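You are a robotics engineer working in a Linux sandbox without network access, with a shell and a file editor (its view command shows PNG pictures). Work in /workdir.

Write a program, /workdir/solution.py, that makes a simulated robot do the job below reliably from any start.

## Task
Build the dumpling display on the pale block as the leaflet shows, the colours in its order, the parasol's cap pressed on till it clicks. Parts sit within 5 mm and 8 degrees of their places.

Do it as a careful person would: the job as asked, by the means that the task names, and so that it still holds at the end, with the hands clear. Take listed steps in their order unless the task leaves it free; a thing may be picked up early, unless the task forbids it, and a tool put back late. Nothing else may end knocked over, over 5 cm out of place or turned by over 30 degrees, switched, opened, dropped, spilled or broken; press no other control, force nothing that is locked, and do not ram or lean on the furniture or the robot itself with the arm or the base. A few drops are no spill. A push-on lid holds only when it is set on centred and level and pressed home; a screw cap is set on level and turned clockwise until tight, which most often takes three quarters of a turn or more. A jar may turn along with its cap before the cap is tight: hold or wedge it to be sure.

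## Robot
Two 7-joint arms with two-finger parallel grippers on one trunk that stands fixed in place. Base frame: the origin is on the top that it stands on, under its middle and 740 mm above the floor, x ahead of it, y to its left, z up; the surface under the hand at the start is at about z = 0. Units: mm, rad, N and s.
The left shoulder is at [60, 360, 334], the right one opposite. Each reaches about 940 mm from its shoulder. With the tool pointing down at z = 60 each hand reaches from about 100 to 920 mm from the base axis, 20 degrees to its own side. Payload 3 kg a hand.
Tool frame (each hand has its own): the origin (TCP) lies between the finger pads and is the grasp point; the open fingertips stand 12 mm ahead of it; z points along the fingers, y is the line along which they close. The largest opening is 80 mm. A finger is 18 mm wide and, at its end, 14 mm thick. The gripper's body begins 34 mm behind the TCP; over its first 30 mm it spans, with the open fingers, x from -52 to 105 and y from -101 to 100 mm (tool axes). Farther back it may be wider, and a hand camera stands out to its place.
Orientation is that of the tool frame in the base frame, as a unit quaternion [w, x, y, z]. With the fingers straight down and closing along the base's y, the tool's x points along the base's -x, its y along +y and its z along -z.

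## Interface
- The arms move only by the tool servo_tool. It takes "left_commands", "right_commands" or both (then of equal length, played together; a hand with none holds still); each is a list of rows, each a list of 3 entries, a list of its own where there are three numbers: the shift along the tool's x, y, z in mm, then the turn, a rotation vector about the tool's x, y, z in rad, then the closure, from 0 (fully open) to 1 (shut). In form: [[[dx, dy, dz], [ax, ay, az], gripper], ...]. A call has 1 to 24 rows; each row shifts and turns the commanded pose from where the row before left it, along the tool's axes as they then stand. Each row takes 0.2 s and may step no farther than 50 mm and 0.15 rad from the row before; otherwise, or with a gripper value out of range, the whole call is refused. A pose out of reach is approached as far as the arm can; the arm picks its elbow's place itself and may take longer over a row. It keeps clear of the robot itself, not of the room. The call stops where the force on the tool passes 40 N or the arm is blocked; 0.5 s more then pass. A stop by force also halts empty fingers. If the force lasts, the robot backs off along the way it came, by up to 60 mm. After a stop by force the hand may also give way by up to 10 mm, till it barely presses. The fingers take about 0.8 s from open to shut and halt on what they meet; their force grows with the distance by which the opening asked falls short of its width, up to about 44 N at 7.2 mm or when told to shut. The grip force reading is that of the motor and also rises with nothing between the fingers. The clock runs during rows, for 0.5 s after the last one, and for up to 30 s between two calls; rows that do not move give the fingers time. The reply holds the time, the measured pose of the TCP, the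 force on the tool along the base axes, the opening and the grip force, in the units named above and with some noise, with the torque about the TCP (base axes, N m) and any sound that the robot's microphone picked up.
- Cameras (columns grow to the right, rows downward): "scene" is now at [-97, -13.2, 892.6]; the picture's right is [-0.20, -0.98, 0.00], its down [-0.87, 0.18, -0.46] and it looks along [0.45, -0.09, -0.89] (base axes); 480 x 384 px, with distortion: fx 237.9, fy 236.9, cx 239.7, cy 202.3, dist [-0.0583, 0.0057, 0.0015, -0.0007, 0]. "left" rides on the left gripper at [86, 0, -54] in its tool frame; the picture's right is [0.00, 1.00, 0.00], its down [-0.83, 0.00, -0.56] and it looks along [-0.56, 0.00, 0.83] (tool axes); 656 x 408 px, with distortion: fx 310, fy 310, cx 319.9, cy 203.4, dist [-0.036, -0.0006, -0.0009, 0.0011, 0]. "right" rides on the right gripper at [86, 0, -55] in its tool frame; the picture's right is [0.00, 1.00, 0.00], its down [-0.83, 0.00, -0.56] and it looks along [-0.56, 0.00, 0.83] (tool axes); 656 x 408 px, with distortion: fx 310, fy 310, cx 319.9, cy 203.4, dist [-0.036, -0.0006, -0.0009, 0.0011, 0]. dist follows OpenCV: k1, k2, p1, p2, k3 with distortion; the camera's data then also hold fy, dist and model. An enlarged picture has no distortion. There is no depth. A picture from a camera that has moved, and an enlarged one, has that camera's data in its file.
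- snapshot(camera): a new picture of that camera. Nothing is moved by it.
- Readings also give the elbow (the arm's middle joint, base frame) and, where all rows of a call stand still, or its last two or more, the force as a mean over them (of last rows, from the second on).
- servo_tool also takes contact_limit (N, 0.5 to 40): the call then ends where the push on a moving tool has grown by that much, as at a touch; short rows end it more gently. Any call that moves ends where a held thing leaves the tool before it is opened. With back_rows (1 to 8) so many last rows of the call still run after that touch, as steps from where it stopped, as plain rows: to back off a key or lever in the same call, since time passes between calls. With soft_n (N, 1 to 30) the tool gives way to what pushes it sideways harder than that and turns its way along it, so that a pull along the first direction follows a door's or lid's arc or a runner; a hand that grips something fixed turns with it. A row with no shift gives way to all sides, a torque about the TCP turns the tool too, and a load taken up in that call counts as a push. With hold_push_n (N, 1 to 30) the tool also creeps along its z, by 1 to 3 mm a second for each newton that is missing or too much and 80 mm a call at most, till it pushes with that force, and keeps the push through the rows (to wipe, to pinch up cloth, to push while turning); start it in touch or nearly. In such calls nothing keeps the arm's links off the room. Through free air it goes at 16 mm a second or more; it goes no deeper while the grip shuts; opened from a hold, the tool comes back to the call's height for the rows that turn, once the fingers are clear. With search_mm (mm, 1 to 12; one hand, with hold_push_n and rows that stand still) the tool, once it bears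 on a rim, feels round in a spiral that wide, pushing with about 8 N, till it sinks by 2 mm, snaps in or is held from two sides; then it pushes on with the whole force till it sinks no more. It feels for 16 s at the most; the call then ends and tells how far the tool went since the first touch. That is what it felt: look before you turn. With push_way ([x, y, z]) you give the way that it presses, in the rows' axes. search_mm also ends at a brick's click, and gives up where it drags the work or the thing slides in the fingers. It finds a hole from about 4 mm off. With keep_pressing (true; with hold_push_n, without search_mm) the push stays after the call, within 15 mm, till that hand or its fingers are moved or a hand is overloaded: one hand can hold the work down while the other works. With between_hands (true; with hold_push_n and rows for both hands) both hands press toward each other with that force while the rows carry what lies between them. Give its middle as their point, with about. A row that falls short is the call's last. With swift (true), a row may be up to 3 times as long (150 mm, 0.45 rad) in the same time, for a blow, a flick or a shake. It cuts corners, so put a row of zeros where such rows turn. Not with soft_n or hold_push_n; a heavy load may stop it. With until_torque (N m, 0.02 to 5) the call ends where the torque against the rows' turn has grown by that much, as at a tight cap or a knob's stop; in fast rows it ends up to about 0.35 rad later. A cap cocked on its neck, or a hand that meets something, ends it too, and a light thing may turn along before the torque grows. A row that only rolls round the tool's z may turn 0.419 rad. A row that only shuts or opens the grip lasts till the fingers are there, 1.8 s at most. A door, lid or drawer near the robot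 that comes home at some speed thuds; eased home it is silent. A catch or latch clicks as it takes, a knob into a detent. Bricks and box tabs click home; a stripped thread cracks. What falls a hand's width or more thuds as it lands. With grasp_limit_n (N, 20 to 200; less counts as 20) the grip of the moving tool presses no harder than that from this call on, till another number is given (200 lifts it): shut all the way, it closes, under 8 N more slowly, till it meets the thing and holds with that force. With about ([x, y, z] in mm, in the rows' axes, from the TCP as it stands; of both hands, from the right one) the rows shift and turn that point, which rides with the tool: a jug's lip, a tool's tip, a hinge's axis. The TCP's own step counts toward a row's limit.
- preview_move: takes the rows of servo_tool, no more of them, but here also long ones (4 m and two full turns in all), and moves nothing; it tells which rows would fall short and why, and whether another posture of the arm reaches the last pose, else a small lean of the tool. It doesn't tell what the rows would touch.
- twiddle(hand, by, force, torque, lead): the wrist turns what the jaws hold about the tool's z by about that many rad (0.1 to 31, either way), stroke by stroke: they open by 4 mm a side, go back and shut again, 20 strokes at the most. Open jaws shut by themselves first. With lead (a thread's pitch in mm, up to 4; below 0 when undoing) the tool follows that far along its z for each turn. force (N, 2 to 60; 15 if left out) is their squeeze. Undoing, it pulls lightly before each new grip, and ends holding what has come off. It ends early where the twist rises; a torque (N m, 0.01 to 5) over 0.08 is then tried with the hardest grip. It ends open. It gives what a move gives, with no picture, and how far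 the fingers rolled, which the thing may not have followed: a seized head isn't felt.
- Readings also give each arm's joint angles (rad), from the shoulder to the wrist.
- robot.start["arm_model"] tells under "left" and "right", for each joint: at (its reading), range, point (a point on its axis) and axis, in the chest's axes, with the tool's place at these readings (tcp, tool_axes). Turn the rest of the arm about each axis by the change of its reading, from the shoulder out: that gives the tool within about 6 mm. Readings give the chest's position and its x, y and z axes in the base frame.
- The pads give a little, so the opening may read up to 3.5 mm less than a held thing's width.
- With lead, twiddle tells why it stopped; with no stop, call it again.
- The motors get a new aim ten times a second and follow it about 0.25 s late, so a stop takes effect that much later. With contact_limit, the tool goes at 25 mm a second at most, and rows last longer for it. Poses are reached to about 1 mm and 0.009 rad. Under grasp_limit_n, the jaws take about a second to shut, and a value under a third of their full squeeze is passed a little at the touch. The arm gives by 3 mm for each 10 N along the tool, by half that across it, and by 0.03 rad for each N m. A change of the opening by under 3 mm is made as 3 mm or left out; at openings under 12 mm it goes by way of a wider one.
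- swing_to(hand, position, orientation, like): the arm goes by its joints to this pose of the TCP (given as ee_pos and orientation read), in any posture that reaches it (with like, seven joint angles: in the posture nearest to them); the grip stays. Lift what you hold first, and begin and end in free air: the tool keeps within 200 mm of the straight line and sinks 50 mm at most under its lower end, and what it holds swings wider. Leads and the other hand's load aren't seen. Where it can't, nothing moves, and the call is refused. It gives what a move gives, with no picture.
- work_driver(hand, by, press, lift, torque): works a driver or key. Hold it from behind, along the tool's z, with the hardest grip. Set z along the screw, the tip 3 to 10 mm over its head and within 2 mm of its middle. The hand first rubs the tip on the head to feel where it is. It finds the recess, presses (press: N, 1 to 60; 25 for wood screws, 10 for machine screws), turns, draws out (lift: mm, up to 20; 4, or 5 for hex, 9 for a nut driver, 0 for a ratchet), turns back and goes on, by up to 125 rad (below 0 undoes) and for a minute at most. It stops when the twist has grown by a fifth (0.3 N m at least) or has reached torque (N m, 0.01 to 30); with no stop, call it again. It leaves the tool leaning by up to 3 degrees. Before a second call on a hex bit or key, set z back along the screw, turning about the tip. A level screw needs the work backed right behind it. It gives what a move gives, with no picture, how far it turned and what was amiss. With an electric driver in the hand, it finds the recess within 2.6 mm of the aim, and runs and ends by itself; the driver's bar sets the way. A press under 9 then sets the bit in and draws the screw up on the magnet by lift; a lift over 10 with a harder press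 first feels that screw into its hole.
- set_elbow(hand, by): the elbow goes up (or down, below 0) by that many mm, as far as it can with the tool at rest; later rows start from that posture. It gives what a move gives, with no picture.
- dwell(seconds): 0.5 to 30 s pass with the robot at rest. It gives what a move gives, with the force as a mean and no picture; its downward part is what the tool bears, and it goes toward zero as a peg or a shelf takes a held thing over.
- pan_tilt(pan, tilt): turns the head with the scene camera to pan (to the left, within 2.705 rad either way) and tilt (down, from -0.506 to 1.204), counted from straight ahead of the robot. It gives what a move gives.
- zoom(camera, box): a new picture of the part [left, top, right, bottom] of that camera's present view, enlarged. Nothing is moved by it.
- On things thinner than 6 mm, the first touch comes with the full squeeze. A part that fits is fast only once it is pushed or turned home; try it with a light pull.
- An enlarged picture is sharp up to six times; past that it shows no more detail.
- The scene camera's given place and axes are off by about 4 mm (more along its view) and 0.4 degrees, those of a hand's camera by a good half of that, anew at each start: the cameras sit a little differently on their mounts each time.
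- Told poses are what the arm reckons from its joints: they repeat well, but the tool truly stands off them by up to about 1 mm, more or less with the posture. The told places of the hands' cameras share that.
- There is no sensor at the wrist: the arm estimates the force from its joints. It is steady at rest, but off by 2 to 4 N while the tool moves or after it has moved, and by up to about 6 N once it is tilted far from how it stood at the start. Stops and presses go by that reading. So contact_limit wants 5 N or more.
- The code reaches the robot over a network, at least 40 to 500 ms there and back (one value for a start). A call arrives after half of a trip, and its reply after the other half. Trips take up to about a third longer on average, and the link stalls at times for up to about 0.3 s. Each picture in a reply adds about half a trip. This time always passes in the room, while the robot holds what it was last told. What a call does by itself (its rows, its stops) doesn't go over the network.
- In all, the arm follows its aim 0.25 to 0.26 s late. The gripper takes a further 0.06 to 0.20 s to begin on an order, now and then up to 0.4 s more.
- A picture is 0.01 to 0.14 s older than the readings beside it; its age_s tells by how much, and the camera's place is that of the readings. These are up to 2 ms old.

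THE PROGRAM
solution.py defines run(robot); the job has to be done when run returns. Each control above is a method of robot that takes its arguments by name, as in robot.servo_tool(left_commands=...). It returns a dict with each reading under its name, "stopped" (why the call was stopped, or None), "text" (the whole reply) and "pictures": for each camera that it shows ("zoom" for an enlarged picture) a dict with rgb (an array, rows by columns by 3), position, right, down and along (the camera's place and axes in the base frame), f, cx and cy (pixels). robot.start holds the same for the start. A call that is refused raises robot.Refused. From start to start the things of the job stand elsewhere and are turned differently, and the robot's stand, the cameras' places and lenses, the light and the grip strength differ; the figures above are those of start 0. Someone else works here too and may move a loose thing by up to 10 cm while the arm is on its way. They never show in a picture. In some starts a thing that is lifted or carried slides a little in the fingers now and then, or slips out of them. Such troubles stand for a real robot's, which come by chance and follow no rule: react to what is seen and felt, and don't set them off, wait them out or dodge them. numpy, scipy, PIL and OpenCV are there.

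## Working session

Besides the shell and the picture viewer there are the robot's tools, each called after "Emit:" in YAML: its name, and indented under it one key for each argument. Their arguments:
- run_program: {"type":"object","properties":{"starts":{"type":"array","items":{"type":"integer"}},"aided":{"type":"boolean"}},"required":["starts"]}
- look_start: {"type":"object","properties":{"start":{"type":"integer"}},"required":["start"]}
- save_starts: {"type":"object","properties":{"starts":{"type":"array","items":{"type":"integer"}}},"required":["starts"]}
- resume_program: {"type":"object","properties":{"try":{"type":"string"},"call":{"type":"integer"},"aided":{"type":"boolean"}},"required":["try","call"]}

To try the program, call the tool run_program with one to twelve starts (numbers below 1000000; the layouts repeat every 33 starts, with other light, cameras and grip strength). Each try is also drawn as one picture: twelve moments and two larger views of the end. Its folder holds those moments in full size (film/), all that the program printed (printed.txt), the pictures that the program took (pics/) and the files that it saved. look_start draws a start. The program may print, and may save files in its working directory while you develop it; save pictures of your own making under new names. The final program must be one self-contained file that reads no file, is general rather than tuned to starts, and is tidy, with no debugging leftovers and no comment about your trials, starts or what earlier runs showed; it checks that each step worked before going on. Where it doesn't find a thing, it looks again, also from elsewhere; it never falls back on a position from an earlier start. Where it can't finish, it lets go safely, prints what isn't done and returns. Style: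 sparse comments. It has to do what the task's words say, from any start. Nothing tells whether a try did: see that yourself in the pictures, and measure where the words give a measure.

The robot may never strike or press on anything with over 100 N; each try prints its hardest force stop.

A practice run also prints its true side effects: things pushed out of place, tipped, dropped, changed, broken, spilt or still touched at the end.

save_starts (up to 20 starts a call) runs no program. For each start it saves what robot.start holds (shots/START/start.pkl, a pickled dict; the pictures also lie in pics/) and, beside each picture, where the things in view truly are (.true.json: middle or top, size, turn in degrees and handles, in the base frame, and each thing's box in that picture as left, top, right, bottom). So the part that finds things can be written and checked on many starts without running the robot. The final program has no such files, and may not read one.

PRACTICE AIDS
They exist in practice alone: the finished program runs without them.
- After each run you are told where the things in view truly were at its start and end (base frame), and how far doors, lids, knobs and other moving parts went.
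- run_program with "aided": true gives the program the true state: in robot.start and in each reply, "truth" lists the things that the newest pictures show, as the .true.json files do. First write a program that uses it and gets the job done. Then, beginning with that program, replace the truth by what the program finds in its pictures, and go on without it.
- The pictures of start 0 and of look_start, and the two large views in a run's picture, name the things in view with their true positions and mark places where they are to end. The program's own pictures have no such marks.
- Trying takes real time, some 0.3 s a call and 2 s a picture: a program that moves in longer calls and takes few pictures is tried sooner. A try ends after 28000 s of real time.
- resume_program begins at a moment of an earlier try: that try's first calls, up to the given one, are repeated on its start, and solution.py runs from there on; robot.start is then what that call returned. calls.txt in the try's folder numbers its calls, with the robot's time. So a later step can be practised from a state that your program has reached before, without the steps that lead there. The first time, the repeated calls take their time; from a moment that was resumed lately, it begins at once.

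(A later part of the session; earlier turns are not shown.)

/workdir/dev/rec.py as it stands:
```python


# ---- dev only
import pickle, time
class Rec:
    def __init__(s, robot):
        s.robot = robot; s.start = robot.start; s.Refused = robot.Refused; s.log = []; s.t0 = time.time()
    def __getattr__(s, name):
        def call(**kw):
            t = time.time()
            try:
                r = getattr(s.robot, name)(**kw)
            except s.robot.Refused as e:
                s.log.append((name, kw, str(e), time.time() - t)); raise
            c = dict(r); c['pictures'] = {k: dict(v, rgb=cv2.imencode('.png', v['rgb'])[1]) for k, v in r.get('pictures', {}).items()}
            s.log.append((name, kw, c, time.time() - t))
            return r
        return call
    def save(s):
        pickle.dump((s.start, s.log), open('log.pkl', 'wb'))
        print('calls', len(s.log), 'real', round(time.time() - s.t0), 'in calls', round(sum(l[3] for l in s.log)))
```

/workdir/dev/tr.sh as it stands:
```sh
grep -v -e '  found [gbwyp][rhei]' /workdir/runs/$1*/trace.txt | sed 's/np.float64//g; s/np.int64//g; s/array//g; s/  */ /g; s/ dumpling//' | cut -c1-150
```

View /workdir/runs/020_start5/film.png

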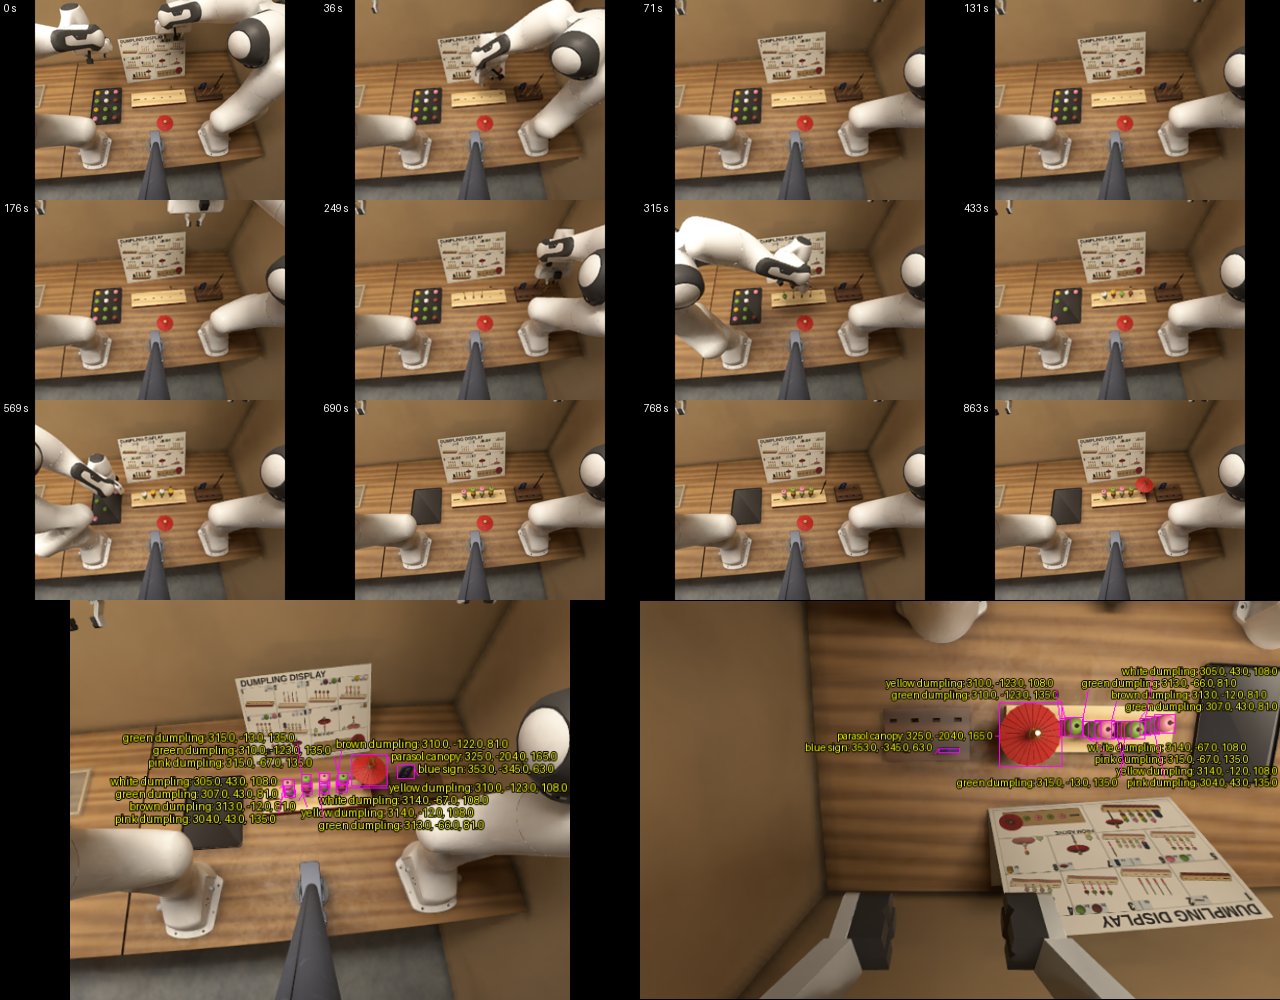

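```bash
cd /workdir; dev/tr.sh 020 | awk '/INSTALL 5 /{s=1} /INSTALL 7 /{s=0} /INSTALL 10 /{s=1} /INSTALL 16 /{s=0} !s || /!!|refused|STOP/' | grep -v -e 'slide 9  *off' -e settled -e ' give ' | head -150
```

```text
10 11s fixtures block [309. -46.2 -90.1] leaflet [581.8 -40.9 3.8] tray [297.5 303. -91.2] rack [366.3 466.9 -91.5] ((697.8370922876819), (652))
25 40s SURVEY 14
31 47s fixtures block [309.9 -44.5 -89.9] leaflet [579.5 -38.5 3.7] tray [297.1 305. -91. ] rack [366.9 469. -91.3] ((697.8370922876819), (652))
44 47s found canopy (([142. , -69.5, 0. ]), ([0., 0., 1.]))
45 47s found cap (([ 388.5, -135.7, 8. ]), ([ 0.9, -0.4, 0. ]))
45 47s mounts [ 2. 0.7 -0.3 -0. 0. -0.2] [ 1.1 -1. 3.4 -0.1 0.2 -0. ] block [309.9 -44.5 0.1 0. 0. -89.9]
45 47s INSTALL 0 stick
45 47s take stick left [ 0. 0. 134. 119.3 -119.3 15.7] at [338.4 534.7 10. ]
48 83s fit rack 0.25 d [-5.7 -5.9 -0. ] [0. 0. 1.3]
48 83s fit stick 0.13 d [-0.4 -0. -0. ] [-0.2 -0.5 -0. ]
48 83s !! take the stick is not where it was
48 83s SURVEY 1
53 87s fixtures block [309.9 -44.5 -89.9] leaflet [579.5 -38.4 3.8] tray [297.1 305. -91. ] rack [368.8 468.9 -92.4] ((697.8370922876819), (652))
54 87s fit stick 0.36 d [ 2.3 8.6 -0.1] [-1.2 2.1 1. ]
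55 87s fit stick 0.25 d [ 0.8 -1.3 -0. ] [ 0.7 0.1 -0.1]
56 87s fit stick 0.25 d [-3.3 0.5 -0.1] [-0.2 -0.9 -0.1]
57 87s fit stick 0.42 d [0. 0. 0.] [ 0. 0. -0.]
64 87s found stick None
77 87s found canopy (([142. , -69.6, 0. ]), ([0., 0., 1.]))
78 87s found cap (([ 389.3, -134.1, 8. ]), ([ 0.9, -0.4, 0. ]))
83 166s fixtures block [309.9 -44.5 -89.9] leaflet [570.7 -40. 3.7] tray [297.5 305.8 -91.1] rack [ 322.4 -390.6 -89.4] ((697.8370922876819), (652))
84 166s fit stick 0.38 d [ 0.7 7.4 -0. ] [-1.8 1.8 0. ]
85 166s fit stick 0.37 d [-0. 2.2 0. ] [-1.5 2.1 -0.4]
86 166s fit stick 0.96 d [0.8 0.9 0. ] [-0.3 -1.1 0.7]
87 175s take stick right [ 0. 0. 134. 110.4 -110.4 29.6] at [ 291.8 -325.9 10. ]
90 178s fit rack 0.73 d [ 0.5 0.2 -0. ] [0. 0. 0.4]
90 178s fit stick 0.86 d [-0.4 -0.1 -0. ] [-0. -1.1 0.1]
93 184s took w 3.3 inhand [ -67.8 -0.1 116.4 -110.6 109.9 -29.8]
95 187s held d [0.6 0.7 0.3] [-0.1 0.4 -0.2]
95 187s fit block 0.87 d [ 0.2 -0.6 -0.1] [0. 0. 0.1]
98 192s slide 8 STOP off [0.7 0.5 3. ] F [-2.0, -1.1, 1.1] w 3.3 []
101 194s fit stick 0.83 d [ 1. -0.1 0. ] [-0. -2.5 -0.2]
101 194s INSTALL 1 stick
101 194s take stick right [ 0. 0. 134. 110.4 -110.4 29.6] at [ 292.6 -370.8 10. ]
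103 198s fit rack 0.62 d [ 0.1 -0.3 -0.2] [0. 0. 0.2]
103 198s fit stick 0.84 d [-0.3 -0.1 -0. ] [-0. -1.1 -0.1]
106 204s took w 3.3 inhand [ -67.8 0. 116.5 -110.8 110. -29.9]
108 207s held d [-0.3 0. 0. ] [ 0. -0.2 0.2]
108 207s fit block 0.88 d [ 0.4 -0. 0. ] [ 0. 0. -0.]
112 214s slide 8 STOP off [0.6 0.4 2.9] F [-0.4, 1.0, 1.9] w 3.3 []
115 216s fit stick 0.74 d [-0.5 -0.2 0. ] [-0. 2.4 -0.1]
115 216s INSTALL 2 stick
115 216s take stick right [ 0. 0. 134. 58. -140. 15.5] at [ 293.6 -416.2 9.7]
117 221s fit rack 0.74 d [-0.3 -0.2 -0.2] [ 0. 0. -0.]
117 221s fit stick 0.75 d [-0. -0. -0.] [ 0. -1. 0.]
120 227s took w 3.3 inhand [-66.4 -0.8 116.7 -58.2 140.3 -15.3]
123 230s held d [-0. -0.3 0.1] [ 0.1 -0.2 0.3]
123 230s fit block 0.82 d [-0.6 -0.6 0.1] [0. 0. 0.]
128 238s slide 8 STOP off [0.1 0.2 2.3] F [-0.1, -0.5, 2.2] w 3.3 []
131 240s fit stick 0.82 d [0.1 0.3 0. ] [-0.1 1.7 0.3]
131 240s INSTALL 3 stick
131 240s take stick right [ 0. 0. 134. -110.4 110.4 29.6] at [ 294.1 -461.4 9.6]
133 249s fit rack 0.62 d [-3.3 1.1 0. ] [0. 0. 0.5]
133 249s fit stick 0.78 d [ 0.3 -0.3 0.2] [ 0. -1.5 -0.4]
136 255s took w 3.3 inhand [ 66.7 0.3 116. 110.3 -110.5 -29.3]
139 259s held d [-0.8 -0.2 -0.2] [ 0.1 -0.3 -0.2]
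139 259s fit block 0.95 d [-1.7 0.7 0.1] [0. 0. 0.1]
141 264s slide 8 STOP off [-0.1 0.5 3.5] F [-1.0, -1.3, 0.8] w 3.3 []
144 266s fit stick 0.86 d [ 0.2 -0. -0. ] [ 0.1 -0.2 -0.2]
144 266s INSTALL 4 green
144 266s take green right [ -0. 0. 17.5 0. 180. 0. ] at [265.4 244.8 3.9]
148 274s fit green 0.91 d [-0.7 -0.5 0.2] [0. 0. 0.]
151 280s took w 29.7 inhand [ 0.1 -0. 17.3 0. -179.9 -0.2]
154 284s held d [ 0.4 0. -0. ] [ 0.1 0.4 -0. ]
154 284s fit stick 0.76 d [ 0.7 -0.7 0. ] [ 0.1 0.2 -0.1]
156 288s slide 8 off [ 0.5 0.1 -0.3] F [0.0, -1.3, 2.3] w 29.7 []
159 290s fit green 0.77 d [-1. -0.6 -0.4] [-0.2 -0.4 -0. ]
190 349s INSTALL 7 brown
190 349s take brown right [ -1.9 0. 20.7 0. 165. 0. ] at [204.7 247.5 4. ]
193 356s fit brown 0.85 d [-2.6 -0.4 0.2] [0. 0. 0.]
196 362s took w 30.4 inhand [ 3.7 -0.7 20.6 -0.1 -165. -0. ]
199 367s held d [-1. 0.9 0.5] [ 0. -0.2 -0.1]
199 367s fit stick 0.83 d [0.4 0.1 0. ] [-0.2 -0.3 0. ]
201 371s slide 8 off [0.8 0.2 0.7] F [-0.8, -0.1, 1.5] w 30.4 []
204 373s fit brown 0.84 d [ 0.8 -0.3 -0.5] [ 0.1 0.9 -0. ]
204 373s INSTALL 8 white
205 381s take white left [ 2. 0. 17. -0. -150. -0.] at [328.6 305.5 3.9]
207 384s fit white 0.88 d [ 0.2 1.2 -0.1] [0. 0. 0.]
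210 390s took w 29.7 inhand [ -7. -0.1 16.1 0. 150. 0. ]
213 393s held d [-0. 0.3 -0.2] [0.1 0.2 0.3]
213 393s fit stick 0.93 d [-0.2 1.6 -0.1] [0.1 0.2 0.1]
215 398s slide 8 off [0.3 0.6 0.5] F [-0.4, 2.7, -2.2] w 29.7 []
218 400s fit white 0.83 d [-0.1 0.1 -0.4] [-0.1 -0.3 -0. ]
218 400s INSTALL 9 yellow
219 406s take yellow right [ -1.9 0. 20.7 0. 165. 0. ] at [269.4 370.1 4. ]
222 411s fit yellow 0.88 d [-2.2 -0. 0.1] [0. 0. 0.]
225 417s took w 29.7 inhand [ 3.8 0.4 20.8 0.1 -164.7 0.1]
228 421s held d [-0.5 0.2 -0.4] [-0. 0.2 0.1]
228 421s fit stick 0.76 d [ 0.4 0.3 -0. ] [ 0.1 -0.7 -0.1]
230 425s slide 8 off [-0.6 -0.1 0.8] F [-0.5, -0.4, 2.9] w 29.7 []
233 427s fit yellow 0.85 d [ 0.3 -0. 0.1] [-0.3 0.4 0. ]
236 436s !! take the white is not where it was
267 487s !! take no room for the right hand
330 623s refused right [ 7. 11. 9. 14. -8. 8. -7.] [208.6 369.8 79.7]
330 623s refused right [ 7. 11. 9. 14. -8. 8. -7.] [208.6 369.8 79.7]
359 672s INSTALL 16 sign
359 672s take sign left [ -8. 0. 74. 0. 135. 0.] at [402.4 513.1 18. ]
363 682s fit rack 0.23 d [3. 1.3 0. ] [0. 0. 0.7]
363 682s fit sign 0.28 d [-1. -0.3 0.1] [0.5 0.7 0.6]
363 682s !! take the sign is not where it was
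363 682s SURVEY 1
369 690s fixtures block [308.2 -45.1 -89.8] leaflet [579.5 -38.4 3.8] tray [296.8 305. -91. ] rack [ 322. -390.8 -88.8] ((697.8370922876819), (652))
370 690s fit sign 0.49 d [2.8 0.6 0. ] [-0. 3.2 0.5]
371 690s found canopy (([142.1, -69.6, 0. ]), ([0., 0., 1.]))
372 690s found cap (([ 388.6, -135.8, 8. ]), ([ 0.9, -0.4, 0. ]))
372 690s INSTALL 17 pole
372 690s take pole right [ 0. 0. 168. -0. -165. -0.] at [ 355.6 -437.1 10. ]
375 707s fit rack 0.64 d [ 0.3 -0.1 -0.2] [ 0. 0. -0.4]
375 707s fit pole 0.83 d [-0.2 -0.2 -0.1] [-0.1 -0.2 0. ]
378 713s took w 5.3 inhand [-44.1 0.6 162.2 -0.1 164.9 -0.1]
380 715s held d [ 1.2 -0.3 -0.3] [0.1 0.2 0.1]
380 715s fit block 0.94 d [ 1.6 -0.1 0. ] [ 0. 0. -0.1]
382 720s slide 8 STOP off [0.3 0.3 2.9] F [-1.6, -1.0, 4.2] w 5.3 []
385 722s fit pole 0.81 d [ 0.5 -0. -0.2] [ 2.5 -0.8 -0.1]
385 722s INSTALL 18 canopy
385 722s take canopy right [ 0. 0. 36.4 -0. -150. -0. ] at [142.1 -69.6 0. ]
389 732s fit canopy 0.59 d [-0.2 0.9 0. ] [0. 0. 0.]
392 738s took w 16.2 inhand [-17.8 -0.3 31.1 0.3 149.6 0.3]
394 755s held d [ 1.2 0.4 -0.5] [-0. -0.2 -0.2]
399 761s slide 8 STOP off [ 0.4 -0.2 3.7] F [-0.5, -1.7, 4.3] w 16.2 []
401 763s SURVEY 1
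407 768s fixtures block [309.8 -45.2 -89.9] leaflet [579.6 -38.4 3.7] tray [297.1 305.2 -91. ] rack [ 322.7 -390.5 -89.1] ((697.8370922876819), (652))
408 768s fit canopy 0.30 d [-5. -8. 0.8] [1.1 0.1 0. ]
409 768s fit canopy 0.24 d [ 0.5 -4.2 -0.4] [0.2 0.3 0. ]
410 768s found canopy (([142.6, -70.2, 0. ]), ([0., 0., 1.]))
411 768s found cap (([ 388.5, -135.6, 8. ]), ([ 0.9, -0.4, 0. ]))
411 768s take canopy left [ 0. 0. 35.4 0. 165. 0. ] at [142.6 -70.2 0. ]
416 793s fit canopy 0.58 d [ 0.1 1.3 -0.1] [0. 0. 0.]
419 799s took w 16.2 inhand [ 8.8 -0.2 34.4 -0.3 -164.9 0.1]
425 810s held d [ 0.1 -0.7 -0.1] [-0.1 0.1 0.1]
425 810s fit pole 0.42 d [0. 0. 0.] [0. 0. 0.]
430 820s slide 8 STOP off [ 1. -1.1 3.4] F [-0.9, 1.3, 0.4] w 16.2 []
433 822s fit canopy 0.58 d [ 0.1 -0.3 0.1] [0.3 0.8 0. ]
433 822s INSTALL 19 cap
434 829s take cap right [ -8.9 0. 14. 0. 120. 0. ] at [ 388.5 -135.6 8. ]
437 833s fit cap 0.86 d [-0.3 -0.3 0. ] [ 0. -0. 0.]
440 839s took w 14.9 inhand [ 7.6 0.2 14.8 0. -119.9 0. ]
443 846s held d [-0.5 -0.1 0.1] [ 0. 0.3 -0. ]
443 846s fit pole 0.53 d [0.4 0. 0.4] [ 0.5 -0.4 0.3]
448 853s slide 8 STOP off [0.5 0.3 3.3] F [0.2, 0.0, 1.5] w 14.9 ['snap']
449 855s slide 20 STOP off [-0. -0.3 15.6] F [0.0, 0.6, 4.3] w 14.9 ['snap']
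452 857s fit cap 0.90 d [-1. 0.7 0.6] [-0.3 -0.4 -0. ]
```

```bash
cd /workdir; wc -l dev/src/*; cat dev/build.sh; cat dev/src/a_geom.py dev/src/b_parts.py
```

```text
  117 dev/src/a_geom.py
  142 dev/src/b_parts.py
  160 dev/src/c_arm.py
  107 dev/src/d_plan.py
  220 dev/src/e_vision.py
  130 dev/src/f_find.py
  516 dev/src/g_job.py
 1392 total
#!/bin/bash
# build.sh [final | FOLDER CALL]
cd /workdir
if [ "$1" = final ]; then python3 -c "
import glob
open('solution.py','w').write('\n\n'.join(open(f).read().strip('\n')+'\n' for f in sorted(glob.glob('dev/src/[a-z]_*.py'))))"; exit; fi
cat dev/src/[a-z]_*.py dev/rec.py dev/tail.py > solution.py
if [ -n "$1" ]; then sed -i "s/^RESUME = None/RESUME = ('$1', $2)/" solution.py; fi
python3 -m py_compile solution.py
"""Builds the dumpling display: sticks, dumplings, sign, pole, canopy and cap.

Lengths are in mm. Poses are 4 x 4 matrices in the base frame unless named otherwise.
"""
import contextlib
import itertools

import cv2
import numpy as np
from numpy.linalg import inv, norm
from scipy.sparse.csgraph import dijkstra
from scipy.spatial import ConvexHull
from scipy.spatial.distance import cdist
from scipy.spatial.transform import Rotation

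X, Y, Z = np.eye(3)
HERE = np.eye(4)


class Trouble(Exception):
    """A step did not work."""


# ---------------------------------------------------------------- geometry

def unit(v):
    return v / np.maximum(norm(v, axis=-1, keepdims=True), 1e-9)


def pose(position=(0, 0, 0), rotvec=(0, 0, 0)):
    position, rotvec = np.broadcast_arrays(np.array(position, float), np.array(rotvec, float))
    T = np.zeros(position.shape[:-1] + (4, 4))
    T[..., :3, :3] = Rotation.from_rotvec(rotvec.copy()).as_matrix()
    T[..., :3, 3] = position
    T[..., 3, 3] = 1
    return T


def shift(x=0, y=0, z=0):
    return pose((x, y, z))


def spin(axis, degrees):
    return pose(rotvec=axis * np.radians(degrees))


def spot(T):
    return T[..., :3, 3]


def rotvec_of(T):
    return Rotation.from_matrix(T[..., :3, :3]).as_rotvec()


def angle(a, b):
    return np.degrees(np.arccos(np.clip((unit(a) * unit(b)).sum(-1), -1, 1)))


def apply(T, points):
    origin = T[..., None, :3, 3] if T.ndim > 2 else spot(T)
    return np.asarray(points, float) @ np.swapaxes(T[..., :3, :3], -1, -2) + origin


def near(A, B, distance, degrees):
    return norm(spot(A) - spot(B)) < distance and norm(rotvec_of(inv(A) @ B)) < np.radians(degrees)


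def blend(A, B, share):
    step = inv(A) @ B
    return A @ pose(np.multiply.outer(share, spot(step)), np.multiply.outer(share, rotvec_of(step)))


def tool_pose(position, yaw=0, lean=0):
    """Fingers down, camera toward the robot; a lean above 0 lowers the camera."""
    return pose(position) @ spin(Z, yaw) @ spin(Y, 180 - lean)


def box(T, width, depth, low, high):
    return T @ shift(z=(low + high) / 2), np.array([width, depth, high - low]) / 2


def drum(T, radius, low, high):
    return T @ shift(z=(low + high) / 2), np.array([radius, (high - low) / 2])


def balls(low, high, radius):
    """Balls (x, y, z, radius) that fill a box."""
    axes = [np.linspace(a + radius, b - radius, int(np.ceil((b - a - 2 * radius) / (1.5 * radius))) + 1)
            for a, b in zip(low, high)]
    return np.array([[*centre, radius] for centre in itertools.product(*axes)])


def carry(T, spheres):
    centres = apply(T, spheres[:, :3])
    return np.concatenate([centres, np.broadcast_to(spheres[:, 3:], centres.shape[:-1] + (1,))], -1)


ROOMY = 30.0


def clearance(spheres, solids):
    """The least gap, up to ROOMY, between each set of spheres and the boxes and drums."""
    flat = spheres.reshape(-1, 4)
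    centres, radii = flat[:, :3].T.copy(), flat[:, 3].copy()
    least = np.full(len(flat), ROOMY)
    for T, half in solids:
        top = T[2, 3] + (np.abs(T[2, :3]) @ half[[0, -2, -1]])
        near = np.flatnonzero(centres[2] - radii < top + ROOMY)
        d = np.abs(T[:3, :3].T @ (centres[:, near] - T[:3, 3:]))
        if len(half) == 2:
            d = np.stack([np.hypot(d[0], d[1]), d[2]])
        d -= half[:, None]
        gap = np.sqrt((np.maximum(d, 0) ** 2).sum(0)) + np.minimum(d.max(0), 0) - radii[near]
        least[near] = np.minimum(least[near], gap)
    return least.reshape(spheres.shape[:-1]).min(-1)


# ---------------------------------------------------------------- the kit

def ring(radius, z, count=32):
    turn = np.linspace(0, 2 * np.pi, count, endpoint=False)
    return np.stack([radius * np.cos(turn), radius * np.sin(turn), np.full(count, z)], 1)


def rectangle(width, depth, z, x=0):
    return np.array([[-1, -1, 0], [1, -1, 0], [1, 1, 0], [-1, 1, 0]]) * [width / 2, depth / 2, 0] + [x, 0, z]


class Figure:
    """What there is to see of a thing: convex hulls, and flat marks with the way that they face."""

    def __init__(self, hulls, marks):
        self.hulls, self.marks = hulls, marks
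        self.planes = [np.unique(ConvexHull(hull).equations.round(5), axis=0) for hull in hulls]

    def hides(self, points, eye):
        hidden = np.zeros(len(points), bool)
        for planes in self.planes:
            out = points @ planes[:, :3].T + planes[:, 3] + .4
            rise = (eye - points) @ planes[:, :3].T + 1e-9
            hidden |= np.where(rise < 0, -out / rise, 0).max(1) < np.where(rise > 0, -out / rise, 1).min(1)
        return hidden


def group(*members):
    """Shapes at poses, seen as one figure."""
    return Figure([apply(T, hull) for shape, T in members for hull in shape.hulls],
                  [(apply(T, mark), T[:3, :3] @ facing) for shape, T in members for mark, facing in shape.marks])


class Shape(Figure):
    """Convex pieces along z, each a list of (half width, z) and a thickness, or None if round."""

    def __init__(self, *pieces, marks=(), silhouette=True, solids=None):
        self.pieces = pieces
        self.length = max(profile[-1][1] for profile, _ in pieces)
        self.corners = [np.vstack([ring(r, z) if depth is None else rectangle(2 * r, depth, z) for r, z in profile])
                        for profile, depth in pieces]
        super().__init__(self.corners if silhouette else [], marks)
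        self.solids = solids or [drum(HERE, r, low, high) if depth is None else box(HERE, 2 * r, depth, low, high)
                                 for r, depth, low, high in self.layers()]
        points = np.vstack([ring(r, low, int(r / 3) + 3) if depth is None else rectangle(2 * r, depth, low)
                            for r, depth, low, _ in self.layers(20)])
        self.spheres = np.c_[points, np.ones(len(points))]

    def layers(self, height=np.inf):
        for profile, depth in self.pieces:
            r, z = np.transpose(profile)
            cuts = np.linspace(z[0], z[-1], int(max(abs(r[-1] - r[0]) / 11, (z[-1] - z[0]) / height)) + 2)
            for low, high in zip(cuts, cuts[1:]):
                yield np.interp(np.linspace(low, high, 9), z, r).max(), depth, low, high


DECK = 32
STICK_SLOTS = [shift(x, 0, 10) for x in (-88, -33, 22, 77)]
SIGN_SLOT = shift(-144.4, 0, 18)
POLE_HOLE = shift(151, 18, 10)
RACK_STICKS = [shift(x, -30, 10) @ spin(X, 1.4) for x in (-65, -20, 25, 70)]
RACK_SIGN = shift(-45, 32.6, 18)
RACK_POLE = shift(47, 32.6, 10)
SHOULDER, COLLAR, HUB_FOOT, CAP_SEAT, TRAY_FLOOR = 57.5, 152, 16, 174.5, 4
ROWS = [("green", "brown", "green", "brown"), ("white", "yellow", "white", "yellow"), ("pink", "green", "pink", "green")]

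STICK = Shape(([(5.5, 0), (5.5, 58)], 4), ([(2, 58), (2, 143), (.8, 150)], None))
DUMPLING = Shape(([(15.9 * np.cos(t), 13.5 + 15.9 * np.sin(t)) for t in np.linspace(-1.014, 1.014, 11)], None),
                 marks=[(ring(4.4, 27), Z), (ring(4.4, 0), -Z)])
SIGN = Shape(([(20, 0), (20, 78), (.2, 90)], 6))
POLE = Shape(([(3.9, 0), (3.9, 148)], None), ([(7.5, 148), (7.5, COLLAR)], None),
             ([(2.95, COLLAR), (2.95, 182.5), (1.6, 184)], None))
CANOPY = Shape(([(52, 0), (52.8, 1), (8, 20)], None), ([(8.3, 19), (8.3, 37), (7.3, 38)], None),
               marks=[(ring(3.5, 38), Z)])
CAP = Shape(([(8, 0), (8, 15), (4, 20)], None), marks=[(ring(4, 20), Z), (ring(4.4, 0), -Z)])
BLOCK = Shape(([(180, 0), (180, DECK)], 96), silhouette=False, marks=[(mark, Z) for mark in [
    rectangle(360, 96, DECK), rectangle(40.6, 6.6, DECK - 1.6, SIGN_SLOT[0, 3]), ring(4.3, DECK - 11.6) + spot(POLE_HOLE),
    *[rectangle(11.6, 4.6, DECK - 1.6, slot[0, 3]) for slot in STICK_SLOTS]]])
RACK = Shape(([(90, 0), (90, DECK)], 110), silhouette=False, marks=[(mark, Z) for mark in [
    rectangle(180, 110, DECK), *[rectangle(14.8, 7.8, DECK) + spot(slot) * [1, 1, 0] for slot in RACK_STICKS]]])
TRAY = Shape(([(99, 0), (99, 12)], 262), marks=[(rectangle(198, 262, 10), Z)], silhouette=False, solids=[
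    box(HERE, 198, 262, 0, TRAY_FLOOR), *[box(shift(x), 9, 262, 0, 12) for x in (-94.5, 94.5)],
    *[box(shift(0, y), 198, 9, 0, 12) for y in (-126.5, 126.5)]])
PAGE = np.array([[-96.5, -210, 0], [-96.5, 210, 0], [45, 210, 265], [45, -210, 265]])
LEAFLET = Shape(([(97, 0), (97, 1)], 420), marks=[(PAGE, unit(Z - 2 * X))], silhouette=False, solids=[
    box(shift(-96.5) @ spin(Y, 28.1), 6, 424, 0, 303), box(shift(96) @ spin(Y, -11), 6, 424, 0, 272)])
FIXTURES = {"block": BLOCK, "leaflet": LEAFLET, "tray": TRAY, "rack": RACK}


class Grasp:
    """A tool pose in a part's frame, the width between the pads, and how much it is to be avoided."""

    def __init__(self, tool, width, bias):
        self.tool, self.width, self.bias = tool, width, bias
        self.opening = width + (20 if width < 20 else 12)


class Kind:
    """A sort of part: its tint against the table's, its grasps, the turns that leave it as it is, its ways to rest."""

    def __init__(self, name, shape, tint, grasps, turn, rests, peek=0):
        self.name, self.shape, self.tint, self.grasps, self.rests, self.peek = name, shape, tint, grasps, rests, peek
        self.turns = np.array([spin(Z, yaw) for yaw in range(0, 360, turn)])


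def lying(shape, height, step):
    return [shift(z=height) @ spin(Z, yaw) @ spin(X, 90) @ shift(z=-shape.length / 2) for yaw in range(0, 360, step)]


def reach(lean):
    """How far the fingertips' lowest corner lies below the TCP."""
    return 12 * np.cos(np.radians(lean)) + 9 * abs(np.sin(np.radians(lean)))


def blindness(lean):
    """Leant this far, the fingers hide a thin part's foot from the hand camera."""
    return 14 * (lean < -30)


LEANS = [0, *[side * lean for lean in (15, 30, 45, 60, 75, 90) for side in (1, -1)]]
STICKS = Kind("stick", STICK, (-.02, -.08, .05), [
    Grasp(tool_pose((0, 0, 134), yaw, lean), 4, abs(lean) / 12 + blindness(lean) + .3 * (yaw != 90))
    for yaw in range(0, 180, 15) for lean in LEANS], 180, lying(STICK, 2, 6))
SIGNS = Kind("sign", SIGN, (-.38, .75, -.9), [
    Grasp(tool_pose((x, 0, 74), yaw, lean), 6, abs(lean) / 25 + blindness(lean) / 2 + abs(x) / 20)
    for yaw in (0, 180) for lean in LEANS for x in (-8, 0, 8)] + [
    Grasp(tool_pose((0, 0, 70), yaw, lean), 40, abs(lean) / 25) for yaw in (90, 270) for lean in LEANS],
    360, lying(SIGN, 3, 10))
POLES = Kind("pole", POLE, (-.05, .15, -1.3), [
    Grasp(tool_pose((0, 0, 168), 0, lean), 6, abs(lean) / 12 + blindness(lean)) for lean in LEANS], 15, lying(POLE, 6, 6))
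CANOPIES = Kind("canopy", CANOPY, (.95, .16, -.8), [
    Grasp(tool_pose((0, 0, 21.5 + reach(lean)), 0, lean), 16.6, abs(lean) / 12) for lean in LEANS[:7]], 15, [HERE], peek=62)
CAPS = Kind("cap", CAP, (.1, -.48, -.38), [
    Grasp(tool_pose((np.sign(lean) * (6 - reach(90 - abs(lean))), 0, 14), 0, lean), 16, abs(lean) / 90) for lean in LEANS] + [
    Grasp(tool_pose((-7, 0, 10), 0, 90) @ spin(Z, roll), 20, 3) for roll in (90, -90)], 15, [HERE, *lying(CAP, 8, 30)])
DUMPLINGS = {colour: Kind(colour + " dumpling", DUMPLING, tint, [
    Grasp(tool_pose((0, 0, 13.5), 0, lean) @ shift(z=-back), 31, abs(lean) / 12 + back / 8)
    for lean in LEANS for back in (4, 7.5)], 15, [HERE, *lying(DUMPLING, 15.9, 30)[:6]])
    for colour, tint in [("green", (-.44, -.35, .28)), ("brown", (.24, .13, -.45)), ("white", (-.23, .3, .57)),
                         ("yellow", (-.08, -.65, .38)), ("pink", (.15, .43, .15))]}
```

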